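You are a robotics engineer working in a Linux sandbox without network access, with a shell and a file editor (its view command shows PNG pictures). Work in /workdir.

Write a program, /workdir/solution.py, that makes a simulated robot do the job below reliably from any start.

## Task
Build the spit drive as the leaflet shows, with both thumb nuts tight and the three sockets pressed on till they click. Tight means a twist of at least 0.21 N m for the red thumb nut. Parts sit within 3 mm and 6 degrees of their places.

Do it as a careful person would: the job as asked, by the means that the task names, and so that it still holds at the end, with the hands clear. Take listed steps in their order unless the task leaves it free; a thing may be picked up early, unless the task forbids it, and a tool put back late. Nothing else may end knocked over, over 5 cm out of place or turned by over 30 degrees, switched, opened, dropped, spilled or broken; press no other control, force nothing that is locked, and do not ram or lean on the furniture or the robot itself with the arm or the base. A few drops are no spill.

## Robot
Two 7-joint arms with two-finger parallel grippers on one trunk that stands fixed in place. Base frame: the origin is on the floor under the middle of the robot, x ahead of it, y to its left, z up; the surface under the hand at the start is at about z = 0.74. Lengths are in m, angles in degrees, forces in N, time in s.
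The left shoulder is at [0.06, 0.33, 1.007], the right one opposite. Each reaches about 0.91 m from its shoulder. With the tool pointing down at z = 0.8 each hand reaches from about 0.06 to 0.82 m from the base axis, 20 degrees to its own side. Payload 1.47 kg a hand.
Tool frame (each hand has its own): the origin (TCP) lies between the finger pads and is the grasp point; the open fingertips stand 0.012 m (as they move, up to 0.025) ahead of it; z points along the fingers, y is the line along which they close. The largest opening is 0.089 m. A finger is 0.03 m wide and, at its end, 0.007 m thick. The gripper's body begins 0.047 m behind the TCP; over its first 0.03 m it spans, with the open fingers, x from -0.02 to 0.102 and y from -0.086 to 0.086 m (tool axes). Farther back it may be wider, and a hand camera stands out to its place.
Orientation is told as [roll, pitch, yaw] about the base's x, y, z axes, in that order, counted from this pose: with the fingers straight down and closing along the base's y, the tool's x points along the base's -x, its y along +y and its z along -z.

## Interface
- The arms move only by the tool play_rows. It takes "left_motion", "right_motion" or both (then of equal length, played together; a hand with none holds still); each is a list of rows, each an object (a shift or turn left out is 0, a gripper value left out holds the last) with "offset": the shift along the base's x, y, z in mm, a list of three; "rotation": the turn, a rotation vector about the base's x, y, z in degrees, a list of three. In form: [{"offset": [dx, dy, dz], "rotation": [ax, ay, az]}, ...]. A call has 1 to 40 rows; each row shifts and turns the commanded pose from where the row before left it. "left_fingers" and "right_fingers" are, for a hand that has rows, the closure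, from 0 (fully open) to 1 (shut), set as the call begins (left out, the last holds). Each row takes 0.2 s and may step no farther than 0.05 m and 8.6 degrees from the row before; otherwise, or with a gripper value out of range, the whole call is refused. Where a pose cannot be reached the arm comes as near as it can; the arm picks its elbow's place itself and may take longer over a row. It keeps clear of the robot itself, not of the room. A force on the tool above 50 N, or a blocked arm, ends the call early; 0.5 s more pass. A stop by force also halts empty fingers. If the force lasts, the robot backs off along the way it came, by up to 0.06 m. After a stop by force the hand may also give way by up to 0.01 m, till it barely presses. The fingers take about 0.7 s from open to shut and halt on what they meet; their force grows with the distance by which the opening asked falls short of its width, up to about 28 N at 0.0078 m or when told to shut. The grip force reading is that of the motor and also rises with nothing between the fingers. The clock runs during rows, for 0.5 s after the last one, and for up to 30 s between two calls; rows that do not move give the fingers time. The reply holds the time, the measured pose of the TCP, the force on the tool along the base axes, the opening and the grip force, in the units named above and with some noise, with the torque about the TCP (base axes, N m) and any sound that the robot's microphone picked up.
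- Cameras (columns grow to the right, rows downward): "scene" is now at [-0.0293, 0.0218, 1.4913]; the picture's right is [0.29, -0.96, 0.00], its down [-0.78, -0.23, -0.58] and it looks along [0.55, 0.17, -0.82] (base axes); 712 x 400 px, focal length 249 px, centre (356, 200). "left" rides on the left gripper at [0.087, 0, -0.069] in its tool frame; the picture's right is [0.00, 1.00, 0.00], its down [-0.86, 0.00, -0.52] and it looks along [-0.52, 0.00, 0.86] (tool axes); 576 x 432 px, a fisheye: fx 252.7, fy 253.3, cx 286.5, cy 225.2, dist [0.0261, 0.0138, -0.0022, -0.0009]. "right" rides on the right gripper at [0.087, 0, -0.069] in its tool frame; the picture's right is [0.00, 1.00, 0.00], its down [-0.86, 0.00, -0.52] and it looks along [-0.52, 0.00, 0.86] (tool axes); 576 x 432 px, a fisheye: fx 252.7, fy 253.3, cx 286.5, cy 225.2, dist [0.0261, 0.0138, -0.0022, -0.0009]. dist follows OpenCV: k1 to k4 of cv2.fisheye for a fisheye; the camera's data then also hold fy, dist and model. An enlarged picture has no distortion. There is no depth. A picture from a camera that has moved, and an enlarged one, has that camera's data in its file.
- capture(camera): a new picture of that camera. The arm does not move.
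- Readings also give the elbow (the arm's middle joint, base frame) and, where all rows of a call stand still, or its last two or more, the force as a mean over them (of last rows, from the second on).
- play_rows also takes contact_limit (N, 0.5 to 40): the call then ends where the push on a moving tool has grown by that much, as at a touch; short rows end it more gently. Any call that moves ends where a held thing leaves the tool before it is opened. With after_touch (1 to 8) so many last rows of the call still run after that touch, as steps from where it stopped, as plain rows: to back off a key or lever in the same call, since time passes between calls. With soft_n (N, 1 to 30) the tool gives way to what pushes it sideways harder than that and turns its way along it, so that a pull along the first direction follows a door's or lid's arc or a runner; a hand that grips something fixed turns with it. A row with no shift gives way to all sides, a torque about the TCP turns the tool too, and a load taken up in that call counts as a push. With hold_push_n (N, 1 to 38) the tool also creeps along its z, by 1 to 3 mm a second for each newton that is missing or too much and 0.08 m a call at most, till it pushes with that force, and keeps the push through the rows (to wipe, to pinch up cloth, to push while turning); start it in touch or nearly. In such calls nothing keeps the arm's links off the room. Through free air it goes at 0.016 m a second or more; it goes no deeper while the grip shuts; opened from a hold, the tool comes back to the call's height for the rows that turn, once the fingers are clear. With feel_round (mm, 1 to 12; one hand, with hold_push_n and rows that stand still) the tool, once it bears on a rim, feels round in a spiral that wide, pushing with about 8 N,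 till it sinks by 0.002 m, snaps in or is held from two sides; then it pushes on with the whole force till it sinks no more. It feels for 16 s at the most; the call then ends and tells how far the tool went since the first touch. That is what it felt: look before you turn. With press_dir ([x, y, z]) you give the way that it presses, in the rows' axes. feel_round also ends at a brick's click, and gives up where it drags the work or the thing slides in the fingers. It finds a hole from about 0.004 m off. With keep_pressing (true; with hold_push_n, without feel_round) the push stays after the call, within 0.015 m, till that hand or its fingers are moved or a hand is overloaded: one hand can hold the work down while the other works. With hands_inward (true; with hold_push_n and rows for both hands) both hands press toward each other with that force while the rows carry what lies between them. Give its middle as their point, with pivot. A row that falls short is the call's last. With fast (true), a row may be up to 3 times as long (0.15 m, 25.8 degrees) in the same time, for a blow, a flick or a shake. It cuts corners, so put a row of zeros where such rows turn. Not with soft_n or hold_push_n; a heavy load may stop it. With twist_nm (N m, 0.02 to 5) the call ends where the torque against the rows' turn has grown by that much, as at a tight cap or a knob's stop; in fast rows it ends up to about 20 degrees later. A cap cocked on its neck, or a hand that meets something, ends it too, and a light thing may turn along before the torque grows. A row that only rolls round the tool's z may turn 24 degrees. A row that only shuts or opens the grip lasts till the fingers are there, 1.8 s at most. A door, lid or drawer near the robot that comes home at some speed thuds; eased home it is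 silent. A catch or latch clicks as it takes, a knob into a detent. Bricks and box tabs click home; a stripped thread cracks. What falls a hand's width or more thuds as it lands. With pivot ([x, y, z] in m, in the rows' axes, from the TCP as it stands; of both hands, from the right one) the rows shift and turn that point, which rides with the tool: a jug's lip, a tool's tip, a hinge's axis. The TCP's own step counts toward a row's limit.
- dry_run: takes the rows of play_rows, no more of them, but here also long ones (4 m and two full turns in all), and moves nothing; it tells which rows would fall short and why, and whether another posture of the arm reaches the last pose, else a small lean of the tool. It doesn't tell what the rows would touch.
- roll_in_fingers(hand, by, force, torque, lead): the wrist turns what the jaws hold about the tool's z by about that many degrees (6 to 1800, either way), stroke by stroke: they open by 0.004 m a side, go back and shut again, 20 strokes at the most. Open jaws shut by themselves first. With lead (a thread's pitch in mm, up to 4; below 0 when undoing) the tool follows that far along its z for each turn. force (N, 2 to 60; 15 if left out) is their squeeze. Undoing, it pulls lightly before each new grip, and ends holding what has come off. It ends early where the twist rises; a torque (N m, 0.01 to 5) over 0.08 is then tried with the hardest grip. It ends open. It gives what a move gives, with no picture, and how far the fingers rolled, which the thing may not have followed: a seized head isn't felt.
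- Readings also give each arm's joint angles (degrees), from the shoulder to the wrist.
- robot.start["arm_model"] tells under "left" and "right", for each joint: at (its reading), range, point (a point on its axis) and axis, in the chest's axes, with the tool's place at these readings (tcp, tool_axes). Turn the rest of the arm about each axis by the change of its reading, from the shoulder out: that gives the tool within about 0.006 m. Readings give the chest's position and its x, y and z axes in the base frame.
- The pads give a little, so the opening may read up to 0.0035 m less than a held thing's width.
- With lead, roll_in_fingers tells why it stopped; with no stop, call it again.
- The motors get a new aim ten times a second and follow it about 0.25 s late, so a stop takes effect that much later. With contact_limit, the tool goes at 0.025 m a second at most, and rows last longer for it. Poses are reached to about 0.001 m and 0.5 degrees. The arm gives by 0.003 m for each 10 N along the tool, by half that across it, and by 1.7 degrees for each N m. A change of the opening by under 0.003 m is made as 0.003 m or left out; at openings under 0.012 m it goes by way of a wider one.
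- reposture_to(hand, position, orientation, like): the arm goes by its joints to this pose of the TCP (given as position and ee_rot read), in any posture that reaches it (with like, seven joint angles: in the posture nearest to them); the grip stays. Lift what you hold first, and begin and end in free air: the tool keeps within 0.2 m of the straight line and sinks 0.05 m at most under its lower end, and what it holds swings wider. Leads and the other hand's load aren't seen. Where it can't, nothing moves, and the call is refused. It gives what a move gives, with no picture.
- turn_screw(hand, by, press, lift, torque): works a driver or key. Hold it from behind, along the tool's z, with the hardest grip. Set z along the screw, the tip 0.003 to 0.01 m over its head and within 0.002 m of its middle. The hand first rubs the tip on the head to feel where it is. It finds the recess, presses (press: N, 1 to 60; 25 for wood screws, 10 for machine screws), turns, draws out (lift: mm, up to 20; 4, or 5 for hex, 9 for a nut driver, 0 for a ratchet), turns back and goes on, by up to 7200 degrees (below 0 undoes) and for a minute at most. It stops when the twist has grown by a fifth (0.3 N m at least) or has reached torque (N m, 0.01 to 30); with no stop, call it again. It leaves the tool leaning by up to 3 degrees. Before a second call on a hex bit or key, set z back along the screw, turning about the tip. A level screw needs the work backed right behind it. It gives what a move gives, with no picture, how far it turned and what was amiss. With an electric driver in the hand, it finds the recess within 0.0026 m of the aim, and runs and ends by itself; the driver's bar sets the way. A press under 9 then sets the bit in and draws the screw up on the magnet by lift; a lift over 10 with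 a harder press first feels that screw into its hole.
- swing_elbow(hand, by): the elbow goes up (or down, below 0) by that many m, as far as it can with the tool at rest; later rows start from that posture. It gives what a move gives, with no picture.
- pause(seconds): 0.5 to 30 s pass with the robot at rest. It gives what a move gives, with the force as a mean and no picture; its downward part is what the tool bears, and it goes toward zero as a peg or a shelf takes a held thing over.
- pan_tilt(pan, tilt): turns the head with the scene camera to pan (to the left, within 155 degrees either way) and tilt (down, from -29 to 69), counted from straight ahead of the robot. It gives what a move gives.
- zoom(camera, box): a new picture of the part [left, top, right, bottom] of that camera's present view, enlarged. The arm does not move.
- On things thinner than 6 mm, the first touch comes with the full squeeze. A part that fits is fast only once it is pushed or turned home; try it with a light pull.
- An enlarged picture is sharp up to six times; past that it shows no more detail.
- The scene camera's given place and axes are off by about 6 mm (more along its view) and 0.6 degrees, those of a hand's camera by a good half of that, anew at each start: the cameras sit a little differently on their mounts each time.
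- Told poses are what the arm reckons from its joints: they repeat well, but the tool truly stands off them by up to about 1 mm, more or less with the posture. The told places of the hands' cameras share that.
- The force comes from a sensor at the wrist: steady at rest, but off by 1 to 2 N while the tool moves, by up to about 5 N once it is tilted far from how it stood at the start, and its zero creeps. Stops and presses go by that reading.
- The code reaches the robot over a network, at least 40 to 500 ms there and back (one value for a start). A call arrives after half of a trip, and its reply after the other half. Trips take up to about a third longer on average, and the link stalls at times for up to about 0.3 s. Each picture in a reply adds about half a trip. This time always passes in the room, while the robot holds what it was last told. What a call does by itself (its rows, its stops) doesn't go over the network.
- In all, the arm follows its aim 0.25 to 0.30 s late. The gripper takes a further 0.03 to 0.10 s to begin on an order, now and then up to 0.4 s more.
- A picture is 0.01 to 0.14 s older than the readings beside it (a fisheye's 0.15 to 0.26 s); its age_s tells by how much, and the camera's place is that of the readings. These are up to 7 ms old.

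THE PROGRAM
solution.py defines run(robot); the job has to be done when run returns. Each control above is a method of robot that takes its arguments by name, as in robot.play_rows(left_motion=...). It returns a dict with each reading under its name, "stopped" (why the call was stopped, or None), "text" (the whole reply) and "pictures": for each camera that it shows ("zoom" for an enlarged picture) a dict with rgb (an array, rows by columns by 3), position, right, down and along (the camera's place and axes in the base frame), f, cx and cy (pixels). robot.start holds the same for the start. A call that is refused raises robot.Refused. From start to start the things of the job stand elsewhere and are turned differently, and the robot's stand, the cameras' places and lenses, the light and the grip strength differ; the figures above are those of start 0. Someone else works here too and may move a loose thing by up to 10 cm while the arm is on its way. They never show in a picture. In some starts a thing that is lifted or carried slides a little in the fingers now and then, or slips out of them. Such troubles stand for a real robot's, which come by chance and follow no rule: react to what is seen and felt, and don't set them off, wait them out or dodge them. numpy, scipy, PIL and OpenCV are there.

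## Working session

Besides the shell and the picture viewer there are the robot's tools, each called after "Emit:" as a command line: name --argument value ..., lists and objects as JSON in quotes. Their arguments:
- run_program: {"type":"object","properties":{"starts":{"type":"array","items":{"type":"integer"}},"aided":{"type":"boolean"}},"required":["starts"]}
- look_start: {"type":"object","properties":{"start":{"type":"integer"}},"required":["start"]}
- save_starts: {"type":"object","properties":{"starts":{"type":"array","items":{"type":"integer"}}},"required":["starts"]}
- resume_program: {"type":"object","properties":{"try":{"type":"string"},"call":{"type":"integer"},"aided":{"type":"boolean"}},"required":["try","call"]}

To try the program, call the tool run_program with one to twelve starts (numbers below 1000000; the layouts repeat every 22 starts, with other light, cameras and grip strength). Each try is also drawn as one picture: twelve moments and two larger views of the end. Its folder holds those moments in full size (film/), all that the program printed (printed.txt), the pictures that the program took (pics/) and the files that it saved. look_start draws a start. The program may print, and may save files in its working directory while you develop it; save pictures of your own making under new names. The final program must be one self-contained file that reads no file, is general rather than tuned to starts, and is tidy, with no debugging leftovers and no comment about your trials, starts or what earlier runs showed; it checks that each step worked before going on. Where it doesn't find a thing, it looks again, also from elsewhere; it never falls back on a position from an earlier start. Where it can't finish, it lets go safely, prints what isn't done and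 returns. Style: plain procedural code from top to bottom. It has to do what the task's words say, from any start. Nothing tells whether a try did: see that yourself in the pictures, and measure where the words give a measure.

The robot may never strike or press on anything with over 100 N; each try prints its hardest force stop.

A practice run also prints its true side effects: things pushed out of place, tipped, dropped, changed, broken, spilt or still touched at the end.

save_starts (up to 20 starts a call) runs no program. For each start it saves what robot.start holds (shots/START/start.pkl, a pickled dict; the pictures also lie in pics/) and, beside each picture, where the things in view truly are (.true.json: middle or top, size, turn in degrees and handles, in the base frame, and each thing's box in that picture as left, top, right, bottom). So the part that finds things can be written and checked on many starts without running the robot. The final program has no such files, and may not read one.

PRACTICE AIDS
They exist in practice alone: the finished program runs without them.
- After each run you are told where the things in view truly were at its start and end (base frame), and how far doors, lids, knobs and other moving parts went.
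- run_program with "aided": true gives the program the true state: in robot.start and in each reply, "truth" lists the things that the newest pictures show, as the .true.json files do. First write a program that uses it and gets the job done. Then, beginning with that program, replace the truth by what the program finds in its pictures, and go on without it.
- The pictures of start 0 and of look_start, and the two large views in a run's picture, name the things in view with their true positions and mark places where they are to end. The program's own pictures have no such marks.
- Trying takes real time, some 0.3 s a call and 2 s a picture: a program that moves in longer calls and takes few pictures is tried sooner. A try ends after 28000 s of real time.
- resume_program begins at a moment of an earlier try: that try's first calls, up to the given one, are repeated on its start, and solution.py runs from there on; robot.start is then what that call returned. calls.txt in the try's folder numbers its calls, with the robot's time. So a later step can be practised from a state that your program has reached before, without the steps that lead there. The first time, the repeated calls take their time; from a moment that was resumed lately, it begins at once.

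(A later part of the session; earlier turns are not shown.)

```bash
cd /workdir/dev; ls; cat final.sh; ls ../runs | tail -20
```

```text
bak8
build.sh
core.py
core_v1.py
core_v2.py
core_v7a.py
dbg.py
debug.py
e1.py
e2.py
e3.py
e4.py
e5.py
e6.py
e7.py
e8.py
e9.py
ed.py
final.sh
final_v1.py
frac.txt
grid.py
lg.py
lg.sh
lg2.sh
lib0.py
lint.py
ls.sh
off.sh
old_p5.py
old_p7.py
p1_head.py
p2_move.py
p3_cam.py
p4_wire.py
p5_room.py
p6_find.py
p6b_stray.py
p7_work.py
parts_tmp.py
res.sh
show.py
t_cal.py
t_eval.py
t_ex.py
t_post.py
t_s2.py
t_stray.py
t_v.py
t_var.py
tidy1.py
tidy2.py
tidy3.py
tidy4.py
tidy5.py
vis0.py
x1.npy
x_bar.py
x_cal.py
x_drop.py
x_elbow.py
x_nut.py
x_probe.py
x_prof.py
x_resume.py
x_slip.py
x_stuck.py
x_survey.py
x_under.py
#!/bin/bash
cd /workdir/dev
cat p1_head.py p2_move.py p3_cam.py p4_wire.py p5_room.py p6_find.py p6b_stray.py p7_work.py | grep -v '^\s*note(' > ../solution.py
python3 -m py_compile ../solution.py && rm -rf ../__pycache__
049_start125
049_start126
049_start127
049_start128
049_start129
050_start123
051_start123
052_start123
053_start132
053_start133
053_start134
053_start136
053_start138
053_start142
053_start143
053_start145
053_start150
053_start151
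053_start152
053_start153
```

```bash
cd /workdir; grep -n "seat socket\|touch\|help\|does not sit" runs/053_start133/log.txt | tail -50; cat runs/053_start133/printed.txt | tail -20
```

```text
56:#65 123s touch -0.20
78:#83 156s touch 18.20
80:#84 157s help 0 1.80
82:#85 159s touch 0.10
103:#102 190s touch -0.00
126:#121 228s touch 18.90
128:#122 230s help 0 1.90
130:#123 231s touch 0.10
152:#141 265s touch 0.20
175:#160 299s touch -0.20
198:#179 335s touch 11.59
200:#180 337s help 0 1.09
202:#181 338s touch 1.09
231:#204 377s touch 7.04
233:#205 378s help 0 -0.96
259:#227 417s touch -0.10
301:#262 630s touch 7.60
303:#263 632s help 0 0.30
363:#318 922s touch 4.70
365:#319 923s help 0 2.30
367:#320 924s touch 1.90
370:#323 927s seat socket [-0.1  1.5  5.6] -4.48 0.57 [-0.375  5.062  9.438] 0.71
371:#323 927s PRINT the socket does not sit right on its post; trying again
389:#337 957s touch 5.04
391:#338 959s help 0 3.64
393:#339 976s help 1 1.34
395:#340 977s touch 1.34
398:#343 980s seat socket [-0.1 -0.3  6.2] 1.85 0.96 [ 0.094 -0.281  6.437] 0.96
420:#363 1006s seat socket [ 0.2 -0.8  1.8] 2.24 0.95 [ 0.75  -1.125  2.687] 0.94
439:#378 1037s touch 1.60
442:#381 1040s seat socket [-0.1 -0.2  6.8] -0.24 0.93 [ 0.375 -0.281  7.563] 0.93
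462:#399 1060s seat socket [0.8 0.8 1.4] -0.24 0.98 [0.75  0.75  1.281] 0.98
480:#413 1089s touch 2.10
482:#414 1091s help 0 0.60
485:#417 1094s seat socket [ 0.3 -0.4  6.3] 0.41 0.94 [ 0.281 -0.375  6.344] 0.94
503:#433 1112s seat socket [0.9 0.1 1.5] 0.09 0.97 [0.844 0.094 1.375] 0.97
the thumb nut is not where it was; trying again
no hand can take the socket to its place; trying again
Standing a stray socket where a hand can take it.
the socket does not sit right on its post; trying again
The spit drive is built.
```

```bash
cd /workdir; sed -n 345,425p runs/053_start133/log.txt | cut -c1-220; echo ------; grep -n "seat socket\|touch\|help\|does not sit" runs/053_start150/log.txt | tail -22
```

```text
#303 888s == move_part socket 50
#304 897s    . play r 15 {'right_fingers': 0.33} [ 535.1 -253.9  910.7  -42.1   -0.1] F [0.4, -0.3, -0.4] w 0.06 J [-33   8  43 120  -6  55  56] 
#305 897s measure socket [0.525 0.075 0.   ] 0.89
#305 897s   parts so(589,-411,0.19) so(535,-253,0.89) so(459,-381,1.00)
#305 897s plan socket 5 right [  0.535  -0.253   0.773 -41.912   0.   ] [ 0.474  0.074  0.863 90.044  0.   ] 10.29 
#306 899s    . play r 1 {'right_fingers': 0.58} [ 535.2 -252.8  909.7  -42.1   -0.1] F [0.3, -0.3, -0.1] w 0.04 J [-32   8  43 120  -6  55  56] 
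#307 901s    . play r 3 {} [ 535.4 -252.3  826.8  -41.6    0.1] F [0.3, -0.1, -0.3] w 0.04 J [-31  18  41 124 -17  43  63] 
#308 904s    . play r 2 {'contact_limit': 5} [ 534.6 -253.8  772.2  -41.7   -0.3] F [0.3, -0.5, -0.1] w 0.04 J [-26  26  35 125 -24  37  68] 
#309 904s    . play r 1 {'contact_limit': 5} [ 535.3 -254.1  773.3  -42.3    0.2] F [0.4, -0.2, -0.1] w 0.04 J [-26  25  35 125 -24  36  69] 
#310 905s    . play r 1 {'contact_limit': 5} [ 535.6 -252.5  773.5  -41.7   -0.3] F [0.4, -0.2, -0.2] w 0.04 J [-26  25  35 125 -24  37  68] 
#311 906s    . play r 1 {'contact_limit': 5} [ 535.1 -253.7  772.1  -42.2    0.5] F [0.4, -0.2, -0.3] w 0.04 J [-26  25  35 125 -25  36  69] 
#312 907s    . play r 1 {'right_fingers': 1.0} [ 535.1 -253.8  772.3  -42.2    0.5] F [0.5, -0.3, -0.1] w 0.03 J [-26  25  35 125 -25  36  69] 
#313 916s    . play r 38 {} [473.8  73.2 879.6  90.   -0.1] F [0.5, -0.2, -0.4] w 0.03 J [ -3  43  62  95 -41  68 -21] 
#314 916s grip socket [ 0.619  0.844 -0.731] 0.36 0.00 0.79 [0.79  0.828 0.828]
#315 918s    . play r 3 {} [474.1  73.5 879.4  89.4   0.3] F [0.5, -0.6, -0.2] w 0.03 J [ -4  44  64  96 -42  67 -19] 
#316 919s    . play r 1 {'contact_limit': 5} [473.3  74.2 871.   89.5   0.8] F [0.7, -0.2, -0.4] w 0.03 J [ -4  44  63  96 -42  66 -19] 
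#317 920s    . play r 1 {'contact_limit': 5} [473.5  74.2 871.   89.5   0.3] F [0.7, -0.2, -0.3] w 0.03 J [ -4  44  63  96 -42  67 -19] 
#318 922s    . play r 1 {'contact_limit': 5} [473.8  74.2 867.   89.5   0.3] F [0.7, -0.1, -0.1] w 0.03 J [ -4  44  62  96 -43  66 -19] ['stopped in row 1 (right hand): the force on the tool changed by as much as was ask
#318 922s touch 4.70
#319 923s    . play r 5 {'hold_push_n': 8, 'soft_n': 1} [474.7  73.9 864.6  89.5   0.4] F [0.5, -1.3, 7.8] w 0.03 J [ -4  44  62  97 -43  65 -19] 
#319 923s help 0 2.30
#320 924s    . play r 1 {'contact_limit': 5} [474.5  73.7 864.2  89.4   0.6] F [1.6, 0.0, 0.4] w 0.03 J [ -4  44  62  97 -43  65 -19] ['stopped in row 1 (right hand): the force on the tool changed by as much as was asked
#320 924s touch 1.90
#321 925s    . play r 1 {'right_fingers': 0.58} [473.6  72.8 864.4  89.4   0.6] F [0.3, -0.1, -0.4] w 0.04 J [ -4  44  62  97 -43  65 -19] 
#322 927s    . play r 4 {} [473.3  72.4 909.9  89.4   0.5] F [0.4, -0.3, -0.2] w 0.04 J [ -5  41  65  94 -38  70 -22] 
#323 927s seat socket [-0.1  1.5  5.6] -4.48 0.57 [-0.375  5.062  9.438] 0.71
#323 927s PRINT the socket does not sit right on its post; trying again
#324 933s    . play r 18 {} [ 250.5 -558.6 1050.6  -20.1   -0.2] F [0.6, -0.1, -0.2] w 0.04 J [-146   70  136  130  -43  107   20] 
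#325 938s    . repo r 0 {'hand': 'right'} [ 250.8 -560.1 1050.6  -20.     0. ] F [0.4, -0.2, -0.2] w 0.04 J [-48 -36  -2 135  -1  81 -30] 
#325 938s == move_part socket -50
#326 943s    . play r 20 {'right_fingers': 0.33} [473.1  79.5 909.5  -6.5  -0.1] F [0.7, -0.1, -0.1] w 0.06 J [-91 -38 122  93  34  69  30] 
#327 943s measure socket [ 1.95  -2.325  0.   ] 0.79
#327 943s   parts so(589,-411,0.19) so(459,-381,1.00) so(473,79,0.60)
#327 943s plan socket 5 right [ 0.475  0.076  0.867 -9.366  0.   ] [ 0.474  0.074  0.863 -5.956  0.   ] 0.43 
#328 945s    . play r 1 {'right_fingers': 0.58} [476.1  76.1 910.2  -9.3  -0.1] F [0.4, -0.3, -0.1] w 0.04 J [-91 -38 121  93  35  69  32] 
#329 947s    . play r 2 {'contact_limit': 5} [474.5  75.4 866.9  -9.3   0.4] F [0.4, -0.3, -0.2] w 0.04 J [-91 -41 124  96  37  63  31] 
#330 948s    . play r 1 {'contact_limit': 5} [475.6  77.  868.1  -9.3  -0.1] F [0.5, 0.0, -0.2] w 0.04 J [-92 -41 124  95  37  64  31] 
#331 949s    . play r 1 {'contact_limit': 5} [475.1  76.6 867.4  -9.3  -0.2] F [0.7, -0.1, -0.1] w 0.04 J [-92 -41 124  96  37  64  31] 
#332 950s    . play r 1 {'right_fingers': 1.0} [475.8  73.9 867.4 -10.   -0.2] F [-0.3, -4.4, 1.3] w 0.03 J [-92 -41 124  96  37  64  31] 
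#333 952s    . play r 5 {} [473.4  76.3 879.4  -5.5  -0.1] F [0.4, -0.2, -0.3] w 0.03 J [-91 -39 124  96  36  65  28] 
#334 952s grip socket [-1.406  0.113 -0.956] 5.41 0.00 0.86 [0.857 0.868 0.868]
#335 955s    . play r 4 {} [474.6  72.8 879.5 -12.1  -0.1] F [0.5, -0.2, -0.1] w 0.03 J [-91 -40 122  96  37  66  33] 
#336 956s    . play r 1 {'contact_limit': 5} [474.6  73.  872.2 -12.1  -0.1] F [0.3, -0.3, -0.3] w 0.03 J [-91 -41 122  96  38  65  33] 
#337 957s    . play r 1 {'contact_limit': 5} [475.3  73.4 868.  -12.2   0.1] F [2.1, -0.3, -0.3] w 0.03 J [-91 -41 122  96  38  64  33] ['stopped in row 1 (right hand): the force on the tool changed by as much as was ask
#337 957s touch 5.04
#338 959s    . play r 5 {'hold_push_n': 8, 'soft_n': 1} [475.3  73.6 866.6 -12.1  -0.1] F [0.9, -0.7, 5.7] w 0.03 J [-91 -42 122  96  38  64  33] 
#338 959s help 0 3.64
#339 976s    . play r 5 {'hold_push_n': 8, 'feel_round': 4} [474.6  72.7 864.3 -10.9   1.3] F [13.0, 7.8, 4.7] w 0.03 J [-88 -42 120  98  40  62  30] 
#339 976s help 1 1.34
#340 977s    . play r 1 {'contact_limit': 5} [474.5  73.1 864.3 -10.8   1.4] F [1.3, -0.5, 0.0] w 0.03 J [-88 -42 120  98  40  62  30] ['stopped in row 1 (right hand): the force on the tool changed by as much as was aske
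#340 977s touch 1.34
#341 978s    . play r 1 {'right_fingers': 0.58} [474.5  73.1 864.3 -10.8   1.4] F [0.4, -0.2, -0.1] w 0.04 J [-88 -42 120  98  40  62  30] 
#342 980s    . play r 4 {} [474.3  72.2 910.4 -10.8   1.5] F [0.3, -0.4, -0.4] w 0.04 J [-87 -40 117  95  36  68  32] 
#343 980s seat socket [-0.1 -0.3  6.2] 1.85 0.96 [ 0.094 -0.281  6.437] 0.96
#344 984s    . play r 18 {} [ 249.  -559.8 1050.6  -20.    -0.2] F [0.2, -0.3, -0.2] w 0.04 J [-48 -36  -2 135  -1  81 -29] 
#345 985s    . repo r 0 {'hand': 'right'} [ 250.  -560.1 1050.6  -19.9   -0.2] F [0.4, -0.2, 0.0] w 0.04 J [-48 -36  -2 135  -1  81 -29] 
#346 989s    . play l 14 {'left_fingers': 0.87} [473.9  72.4 909.6 -31.6   0. ] F [0.5, -0.7, 0.0] w 0.01 J [-18  11  52 118 -11  55   8] 
#347 990s    . play l 1 {'contact_limit': 5} [473.9  74.8 910.5 -32.    0.3] F [0.3, -0.5, 0.0] w 0.01 J [-19  10  53 119 -10  55   7] 
#348 991s    . play l 1 {'contact_limit': 5} [474.   72.6 910.7 -32.   -0.4] F [0.5, -0.6, -0.2] w 0.01 J [-18  11  52 118 -11  56   8] 
#349 992s    . play l 1 {'contact_limit': 5} [473.3  74.  909.2 -31.5   0. ] F [0.3, -0.6, 0.1] w 0.01 J [-18  11  52 119 -11  55   8] 
#350 994s    . play l 1 {'contact_limit': 5} [473.8  74.  887.3 -31.9   0.2] F [0.2, -0.5, 0.7] w 0.01 J [-17  13  51 120 -13  52   9] ['stopped in row 1 (left hand): the force on the tool changed by as much as was asked
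#351 995s    . play l 1 {} [473.8  74.  887.3 -32.    0.2] F [-1.7, 0.9, 6.5] w 0.01 J [-17  13  51 120 -13  52   9] 
#352 996s    . play l 1 {} [474.6  73.5 887.3 -31.9   0.3] F [-2.1, 2.0, 12.0] w 0.01 J [-17  13  51 120 -13  52   9] 
#353 996s    . play l 1 {} [474.8  73.2 887.3 -31.9   0.4] F [-2.2, 1.8, 17.2] w 0.01 J [-17  13  51 120 -13  52   9] 
#354 997s    . play l 1 {} [474.4  73.5 887.1 -31.8   0.4] F [-1.8, 1.9, 18.3] w 0.01 J [-17  13  51 120 -13  52  10] 
#355 998s    . play l 1 {} [474.4  73.4 886.9 -31.8   0.2] F [-2.8, 2.7, 22.3] w 0.01 J [-17  13  51 120 -13  52  10] 
#356 999s    . play l 1 {} [474.2  73.4 886.8 -31.8   0.2] F [-3.4, 2.3, 23.6] w 0.01 J [-17  13  51 120 -13  52  10] 
#357 1000s    . play l 1 {} [474.4  73.8 886.5 -31.8   0.4] F [-3.5, 2.7, 25.6] w 0.01 J [-17  13  51 120 -13  51   9] 
#358 1001s    . play l 1 {} [473.9  74.2 885.9 -31.8   0.5] F [-4.2, 3.5, 27.4] w 0.01 J [-17  13  51 121 -13  51   9] 
#359 1002s    . play l 1 {} [473.9  73.8 882.3 -31.8  -0.1] F [-1.4, 2.4, 23.1] w 0.01 J [-16  14  50 120 -14  52  10] ['heard: snap']
#360 1003s    . play l 3 {} [472.7  74.3 887.1 -31.8   0. ] F [0.4, -0.4, 0.0] w 0.01 J [-17  13  51 120 -13  52   9] 
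#360 1003s push [ -2.769   1.805 -18.      0.011   0.7     0.   ] 22.40 True
#360 1003s press 5.01 True
#361 1004s    . play l 3 {} [473.4  73.9 910.5 -31.7   0. ] F [0.3, -0.4, 0.1] w 0.01 J [-18  10  52 118 -10  55   7] 
#362 1006s    . play l 3 {'left_fingers': 0.33} [473.4  74.  909.4 -31.7   0. ] F [0.1, -0.4, -0.1] w 0.06 J [-18  11  51 119 -10  55   7] 
#363 1006s seat socket [ 0.2 -0.8  1.8] 2.24 0.95 [ 0.75  -1.125  2.687] 0.94
#363 1006s == move_part socket -50
#364 1011s    . play l 14 {} [ 250.1  558.5 1049.7   19.8    0.3] F [0.4, -0.4, 0.3] w 0.06 J [-47 -36  -3 136  -2  80 -29] 
#365 1013s    . repo l 0 {'hand': 'left'} [ 249.7  560.3 1049.8   19.8    0.2] F [0.3, -0.6, 0.0] w 0.06 J [-48 -36  -2 135  -1  81 -30] 
#366 1015s    . play r 10 {'right_fingers': 0.33} [ 459.3 -380.4  910.5  -25.4    0. ] F [0.1, -0.2, 0.0] w 0.06 J [-36 -10  28 136   6  53  14] 
#367 1015s measure socket [0.3   0.225 0.   ] 0.93
------
321:#297 610s touch -0.20
355:#327 799s touch 6.40
357:#328 801s help 0 -0.30
393:#360 1004s touch 3.10
395:#361 1006s help 0 2.80
397:#362 1022s help 1 0.20
400:#365 1025s seat socket [ 1.2 -0.3  5.6] 0.44 0.88 [ 1.781 -0.094  7.375] 0.90
423:#386 1047s seat socket [ 1.3 -0.8  1.6] 0.76 0.97 [ 1.312 -0.844  1.563] 0.97
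442:#401 1075s touch 2.50
444:#402 1077s help 0 0.80
447:#405 1080s seat socket [0.6 0.3 6.4] -0.04 0.95 [1.406 0.188 7.562] 0.92
465:#421 1097s seat socket [ 1.3 -0.6  1.6] 0.92 0.97 [ 1.219 -0.563  1.563] 0.97
482:#434 1127s touch 4.30
484:#435 1128s help 0 2.60
486:#436 1129s touch 1.70
489:#439 1132s seat socket [ 1.4 -0.7 10.4] 1.17 0.87 [ 1.5   -0.656 10.563] 0.87
490:#439 1132s PRINT the socket does not sit right on its post; trying again
511:#456 1162s touch 6.00
513:#457 1164s help 0 4.30
515:#458 1165s touch 2.00
518:#461 1168s seat socket [ 0.9 -0.4  6.8] -0.46 0.91 [ 0.937 -0.375  6.906] 0.91
542:#483 1191s seat socket [ 1.  -0.6  1.6] -0.78 0.95 [ 0.656 -0.469  1.188] 0.96
```

```bash
cd /workdir/dev; grep -n "^def " p7_work.py; wc -l p*.py
```

```text
3:def grips(job, hand, width):
7:def check_grip(job, hand):
15:def lower(job, hand, goal):
29:def rise(job, hand):
35:def measure(job, hand, part):
53:def hold(job, hand, part, width, foot, yaw, lean):
62:def close_on(job, hand, pose, before, kind, opening):
76:def take(job, part, plan):
85:def measure_grip(job, hand):
102:def pose_for(job, foot, yaw, head):
117:def let_go(job, hand):
127:def set_down(job, hand, places, head=None):
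144:def put_aside(job, hand):
153:def press(job, hand, force, turns=(0,) * 5, **options):
159:def slide_on(job, hand, kind, goal, entry):
193:def height_on_post(job, hand, part, post):
213:def hand_over(job, point, opening):
224:def seat_of(job, kind, post):
229:def brass_beside(job, post, reach):
233:def yaw_for(job, kind, post):
241:def check_teeth(job, post):
250:def push_till_click(job, hand, tip):
272:def press_home(job, socket):
302:def tighten(job, nut):
330:def check_post(job, hand, part, post):
339:def rescue(job, stray):
365:def stand_up(job, stray):
383:def search_picture(job, view, kind):
390:def find_knocked(job):
401:def look_for(job, kind):
431:def next_part(job, kind):
443:def along_bar(job, hand, bar):
448:def bar_room(foot, yaw):
454:def way_out(job, bar):
464:def draw_out(job, hand, bar):
497:def drag_out(job, hand, bar):
515:def free_bar(job, bar):
523:def put_on(job, hand, post, head):
546:def move_part(job, kind, turn):
581:def get_clear(job):
602:def undone(job):
608:def work_on(job, kind, failures):
622:def assemble(job):
640:def wind_up(job):
647:def new_job(robot):
668:def survey(job):
681:def run(robot):
  164 p1_head.py
   80 p2_move.py
   37 p3_cam.py
  190 p4_wire.py
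  258 p5_room.py
  239 p6_find.py
  254 p6b_stray.py
  689 p7_work.py
    2 parts_tmp.py
 1913 total
```

```bash
cd /workdir/dev; ./final.sh; python3 lint.py; grep -n '.\{121,\}' ../solution.py; wc -l ../solution.py; grep -n "truth\|open(\|pickle\|note(" ../solution.py; cp ../solution.py final_v2.py; sed -n 1,330p ../solution.py
```

```text
unused top: ['run']
1893 ../solution.py
"""Build the spit drive: gears, sleeves, bearing bar, thumb nuts and sockets, in the leaflet's order.

Lengths are in m and angles in degrees. A tool pose is [x, y, z, head, tilt]: head is the bearing
of the camera's side of the gripper, tilt the lean of the fingers from straight down toward head.
A sixth value, where given, is their lean to the left of that.
"""
from contextlib import suppress
from functools import lru_cache
from types import SimpleNamespace

import cv2
import numpy as np
from scipy.optimize import least_squares
from scipy.spatial import Delaunay
from scipy.spatial.transform import Rotation

MM = 0.001
UP = np.array([0.0, 0.0, 1.0])
HANDS = ("left", "right")
SIDE = {"left": 1, "right": -1}

TABLE = 0.74
DECK = TABLE + 0.050                    # top of the base
PITCH = 0.0566                          # from pin to pin
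STUD = 0.178                            # from the middle pin to a stud
POSTS = np.array([-STUD, -2 * PITCH, -PITCH, 0, PITCH, 2 * PITCH, STUD])
POST_TOPS = DECK + MM * np.array([50, 20, 20, 20, 20, 20, 50])
BASE_HALF = (0.199, 0.049)
BAR_HALF = (0.195, 0.020)
REST = TABLE + 0.014                    # top of the bar's rest
REST_HALF, REST_ENDS = (0.146, 0.007), (0.007, 0.035)   # half sizes of its spine and of the blocks at its ends
LEAFLET_HALF, LEAFLET_HEIGHT, LEAFLET_LEAN, LEAFLET_FOOT = 0.21, 0.265, 0.152, 0.193


def kind_of(posts, seat, period, width, floor, *tiers):
    """Sizes in mm: the foot's height over the deck when home, the width that is gripped, how low over
    the foot the fingertips go, and the shape as (radius, bottom, top) tiers. The yaw repeats every period."""
    radius, bottom, top = MM * np.array(max(tiers))
    return SimpleNamespace(posts=posts, seat=DECK + seat * MM, period=period, width=width * MM, floor=floor * MM,
                           tiers=np.array(tiers) * MM, height=tiers[-1][2] * MM,
                           radius=radius, waist=(bottom + top) / 2, face=top)


KINDS = {  # in the leaflet's order
    "brass gear": kind_of((1, 3, 5), 0, 18, 20, 13, (38, 0, 10), (10, 10, 35), (6, 35, 46)),
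    "white gear": kind_of((2, 4), 0, 30, 20, 12.5, (24, 0, 10), (10, 10, 24)),
    "sleeve": kind_of((0, 6), 0, 0, 19, 6, (9.5, 0, 26)),
    "bar": kind_of((3,), 26, 180, 40, -4.5, (20, 0, 8)),
    "thumb nut": kind_of((0, 6), 34, 0, 30, 5, (9, 0, 5.5), (15, 5.5, 19)),
    "socket": kind_of((1, 3, 5), 35, 90, 27, 8, (13.5, 0, 32)),
}
TEETH = {"brass gear": (20, [(30.6, 2.4), (33.3, 2.3), (35.9, 1.6), (38.3, 0.7)]),   # count, and (radius, half width)
         "white gear": (12, [(16.2, 2.6), (19, 2.5), (21.6, 1.8), (24, 0.7)])}       # along a flank, in mm

FULL_OPEN = 0.0889
PLAY = 0.010                            # how much wider than a part the fingers open
FINGER = 0.015                          # its thickness
SLANT = 12                              # of the fingers that reach under the deck's edge
TOUCH = 5                               # N; a push that ends a careful move
FIRM, SEATED = 41, 22                   # N; the most that a socket is pressed with, and the least after its click
WRIST = 0.247                           # from the TCP back to the wrist
FOLDED, FULL_STRETCH = 0.17, 0.632      # from the shoulder to the wrist: the least that is easy, and the most
WRIST_RANGE = 155                       # of the head, either way from outward
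TILTS = (0, 4, 8, 13, 18, 24, 30, 36, 42, -4, -8, -13)
GRIPS = ([(tilt, shift, 0) for tilt in TILTS for shift in (0, 0.007, -0.007)]   # the pads may stand ahead or behind,
         + [(tilt, 0, 0.006) for tilt in (0, 4, -4)])                           # or higher than usual
HOVER = DECK + 0.120                    # from here a carried part clears all that is on the base
HIGH = 1.12                             # from here the hand clears the leaflet, too
SKIM = 0.012                            # how high a carried part passes over what is under it
LEANS = (-30, 50)                       # the tilts between which a fallen part is turned over
PARKED = {hand: np.array([0.25, SIDE[hand] * 0.56, 1.05, SIDE[hand] * 20, 0]) for hand in HANDS}
PARKED_JOINTS = [-50, -35, 0, 135, 0, 80, -30]   # with the elbow straight up

MAP_CELL, MAP_CORNER, MAP_SHAPE = 0.002, np.array([0.0, -0.9]), (650, 900)
SPOTTED = {"brass gear": 0.17, "white gear": 0.5, "thumb nut": 0.55, "socket": 0.62, "sleeve": 0.5}  # least quality
SURE = {"brass gear": 0.3, "white gear": 0.5, "thumb nut": 0.55, "socket": 0.55, "sleeve": 0.5, "bar": 0.5}
ON_POST = 0.42                          # least quality where a post or the fingers hide some of a part
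STANDS_OFF = {"thumb nut": 0.0073, "socket": 0.005}   # over their seats, till they are screwed or pressed on
TIGHT = 0.35                            # N m; well over the 0.21 that is asked
LEAD = 0.00125
SIGHTS = ((2, -115, 0.96), (-1, -70, 0.885), (3, -25, 0.89), (0, 25, 0.96), (3, 70, 0.96), (-1, 115, 0.89),
          (2, 90, 0.92), (1, 0, 0.92), (2, -90, 0.92))   # post (from the middle to the hand's side), turn, height
SIDES = ((0, 0), (130, -10), (-130, -10), (70, 0), (-70, 0), (160, -22), (-160, -22), (100, -22), (-100, -22),
         (35, -22), (-35, -22))           # turn and tilt, to look at one place from several sides
SEARCH_PLACES = [(ahead, side * aside, turn) for turn in (0, 70) for side in (1, -1)
                 for ahead, aside in ((0.1, 0.12), (0.1, 0.42), (-0.16, 0.42), (-0.16, 0.12))]
OUT_OF_REACH = "the arm does not reach there"


class Trouble(Exception):
    """A step did not work."""


# ---------------------------------------------------------------- geometry

def bearing(v):
    return np.degrees(np.arctan2(v[1], v[0]))


def toward(angle):
    return np.array([np.cos(np.radians(angle)), np.sin(np.radians(angle))])


def distance(a, b):
    """Between two points, seen from above."""
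    return np.hypot(a[0] - b[0], a[1] - b[1])


def wrap(angle, period=360.0):
    return (angle + period / 2) % period - period / 2


def turn_z(angle):
    c, s = toward(angle)
    return np.array([[c, -s, 0], [s, c, 0], [0, 0, 1]])


def turn_y(angle):
    c, s = toward(angle)
    return np.array([[c, 0, s], [0, 1, 0], [-s, 0, c]])


def tool_axes(head, tilt, roll=0.0):
    c, s = toward(tilt)
    turn = Rotation.from_euler("ZX", [head, roll], degrees=True).as_matrix()
    return turn @ np.array([[c, 0, s], [0, -1, 0], [s, 0, -c]])


def tip_depth(opening):
    """How far the fingertips stand ahead of the TCP."""
    return MM * np.interp(opening / MM, [0, 22, 34, 44, 67, 89], [25.4, 25.2, 24.6, 23.6, 19.4, 12.1])


def wrist_distance(job, hand, positions, pointings):
    """How far the wrist is from the shoulder with the TCP at these positions, pointing these ways."""
    ways = positions - WRIST * pointings - job.shoulder[hand]
    along = np.sum(ways * pointings, axis=-1)
    return np.hypot(along, np.sqrt(np.sum(ways * ways, axis=-1) - along ** 2) - 0.076)


def stretch(job, hand, pose):
    return wrist_distance(job, hand, pose[:3], tool_axes(*pose[3:])[:, 2])


def strain(job, hand, positions, pointings):
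    """The cost of poses for which an arm has to fold up tight, or to swing in till its elbow meets the neck."""
    swing = -SIDE[hand] * bearing((positions - WRIST * pointings - job.shoulder[hand]).T)
    fold = FOLDED - wrist_distance(job, hand, positions, pointings)
    return 800 * np.maximum(fold, 0) + 3 * np.maximum(swing - 50, 0)


def outward(job, hand, point):
    """The bearing from a shoulder to a point: with this head the last joint is in mid range."""
    return bearing(np.asarray(point[:2]) - job.shoulder[hand][:2])


def nearer_hand(job, point):
    return min(HANDS, key=lambda hand: distance(job.shoulder[hand], point) - 0.01 * (hand == job.busy))


def post_top(job, index):
    return np.r_[job.base[:2] + POSTS[index] * toward(job.base[2]), POST_TOPS[index]]


# ---------------------------------------------------------------- moving

def call(job, control, **arguments):
    """Use a control of the robot and keep its readings."""
    reply = getattr(job.robot, control)(**arguments)
    job.reading.update({key: value for key, value in reply.items() if key != "pictures"})
    return reply


def measured_axes(job, hand):
    turn = Rotation.from_euler("xyz", job.reading[hand + "_ee_rot"], degrees=True)
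    return turn.as_matrix() @ np.diag([-1.0, 1.0, -1.0])


def pose_of(job, hand):
    """The measured tool pose, with the head counted as far round as the wrist is turned."""
    position = np.array(job.reading[hand + "_position"])
    axes = measured_axes(job, hand)
    rough = outward(job, hand, position) + SIDE[hand] * job.reading[hand + "_joint angles"][6]
    head = rough + wrap(bearing(axes[:, 1]) + 90 - rough)
    return np.r_[position, head, np.degrees(np.arcsin(axes[2, 0]))]


def opening_of(job, hand):
    return job.reading[hand + "_opening"]


def poses_between(start, goal, step, turn):
    change = goal - start
    count = max(np.linalg.norm(change[:3]) / step, np.linalg.norm(change[3:]) / turn, 1)
    count = int(np.ceil(count))
    return [start + change * k / count for k in range(1, count + 1)]


def closure(opening):
    return float(np.clip(1 - opening / FULL_OPEN, 0, 1))


def row_of(step):
    """A row from a shift in mm and a rotation vector."""
    return {"offset": step[:3].tolist(), "rotation": step[3:].tolist()}


def move(job, hand, *goals, step=0.04, turn=8.0, rest=0, opening=None, **options):
    """Go through the goals in straight lines; returns why the arm stopped early, or None."""
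    if opening is not None:
        options[hand + "_fingers"] = closure(opening)
    pose, axes = pose_of(job, hand), measured_axes(job, hand)
    pose, rows = np.r_[pose, -np.degrees(np.arcsin(axes[2, 1]))], []
    for goal in goals:
        for ahead in poses_between(pose, np.r_[goal, 0][:6], step, turn):
            axes_ahead = tool_axes(*ahead[3:])
            rotation = Rotation.from_matrix(axes_ahead @ axes.T).as_rotvec(degrees=True)
            rows.append(row_of(np.r_[(ahead[:3] - pose[:3]) / MM, rotation]))
            pose, axes = ahead, axes_ahead
    rows += [{}] * rest
    for first in range(0, len(rows), 40):
        reply = call(job, "play_rows", **{hand + "_motion": rows[first:first + 40]}, **options)
        if reply["stopped"]:
            return reply["stopped"]
    return OUT_OF_REACH if np.linalg.norm(pose_of(job, hand)[:3] - pose[:3]) > 0.008 else None


def set_fingers(job, hand, opening):
    """Drive the fingers to an opening; 0 grips with full force."""
    call(job, "play_rows", **{hand + "_motion": [{}], hand + "_fingers": closure(opening)})


def settle(job, hand, goal):
    """Take out what the arm is still off a pose."""
    for _ in range(3):
        miss = abs(pose_of(job, hand) - goal)
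        if miss[:2].max() > 0.4 * MM or miss[3:].max() > 0.25:
            move(job, hand, goal, contact_limit=TOUCH)


def raised(pose, height):
    return pose + np.r_[height * UP, 0, 0]


# ---------------------------------------------------------------- pictures

def camera_axes(picture):
    return np.column_stack([picture["right"], picture["down"], picture["along"]])


def corrected(picture, error):
    """A picture with its camera's mounting error (shift and turn, in camera axes) taken out."""
    axes = camera_axes(picture)
    return SimpleNamespace(rgb=picture["rgb"], f=picture["f"], centre=np.array([picture["cx"], picture["cy"]]),
                           position=picture["position"] + axes @ error[:3],
                           axes=axes @ Rotation.from_rotvec(error[3:]).as_matrix(), raw=picture, edges={})


def project(view, points):
    seen = (points - view.position) @ view.axes
    return view.centre + view.f * seen[..., :2] / np.maximum(seen[..., 2:], 1e-3)


def in_picture(view, points, border):
    pixels = project(view, points)
    return np.all((pixels > border) & (pixels < np.array(view.rgb.shape[1::-1]) - 1 - border), axis=-1)


def look(job, hand, point, radius):
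    """An enlarged picture, by a hand's camera, of what lies within the radius of a point."""
    lens, tool, (place, turn) = job.lens[hand], measured_axes(job, hand), job.mount[hand]
    ray = (np.asarray(point) - pose_of(job, hand)[:3] - tool @ place) @ tool @ turn
    off_axis, spread = np.arctan2(np.hypot(*ray[:2]), ray[2]), np.arctan2(radius, np.linalg.norm(ray))
    middle = np.array([lens["cx"], lens["cy"]]) + lens["f"] * off_axis * toward(bearing(ray))
    size = np.array(lens["rgb"].shape[1::-1]) - 1
    half = np.clip(lens["f"] * spread, 25, size / 2)
    middle = np.clip(middle, half, size - half)
    reply = call(job, "zoom", camera=hand, box=np.r_[middle - half, middle + half].round().tolist())
    return corrected(reply["pictures"]["zoom"], job.camera_error[hand])


# ---------------------------------------------------------------- outlines
# An outline is an array of edge points about a thing's foot: place, direction, and whether the
# point goes round with the thing's yaw.

def edge_points(places, directions, spins):
    return np.column_stack([np.asarray(places) * MM, directions, np.full(len(places), float(spins))])


def ring(radius, z, facing=None, count=None):
    """A level circle (sizes in mm), or only its half that faces the given bearing."""
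    count = count or int(16 + 2 * radius)
    if facing is None:
        angles = np.linspace(0, 360, count, endpoint=False)
    else:
        angles = facing + np.linspace(-75, 75, count // 2)
    c, s = toward(angles)
    return edge_points(np.c_[radius * c, radius * s, z + 0 * c], np.c_[-s, c, 0 * c], False)


def spokes(radius, z, count):
    """What a rim of teeth looks like whatever its yaw."""
    c, s = toward(np.linspace(0, 360, count, endpoint=False))
    return edge_points(np.c_[radius * c, radius * s, z + 0 * c], np.c_[c, s, 0 * c], False)


def lines(corners, spacing, spins=True):
    pieces = []
    for a, b in zip(np.array(corners[:-1], float), np.array(corners[1:], float)):
        count = max(1, round(np.linalg.norm(b - a) / spacing))
        places = a + np.outer((np.arange(count) + 0.5) / count, b - a)
        pieces.append(edge_points(places, np.tile((b - a) / np.linalg.norm(b - a), (count, 1)), spins))
    return np.vstack(pieces)


def rectangle(x, y, z, spacing):
    return lines([[a * x / MM, b * y / MM, z] for a, b in ((-1, -1), (1, -1), (1, 1), (-1, 1), (-1, -1))], spacing)


def flanks(radius, low, high, facing):
    """The two sides of an upright cylinder as seen from a bearing."""
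    feet = [radius * toward(facing + side) for side in (-87, 87)]
    return np.vstack([lines([[*foot, low], [*foot, high]], 2.5, False) for foot in feet])


def placed(outline, yaw, shift=(0, 0, 0)):
    result = outline.copy()
    spins = outline[:, 6] > 0
    for columns in (slice(0, 3), slice(3, 6)):
        result[spins, columns] = outline[spins, columns] @ turn_z(yaw).T
```

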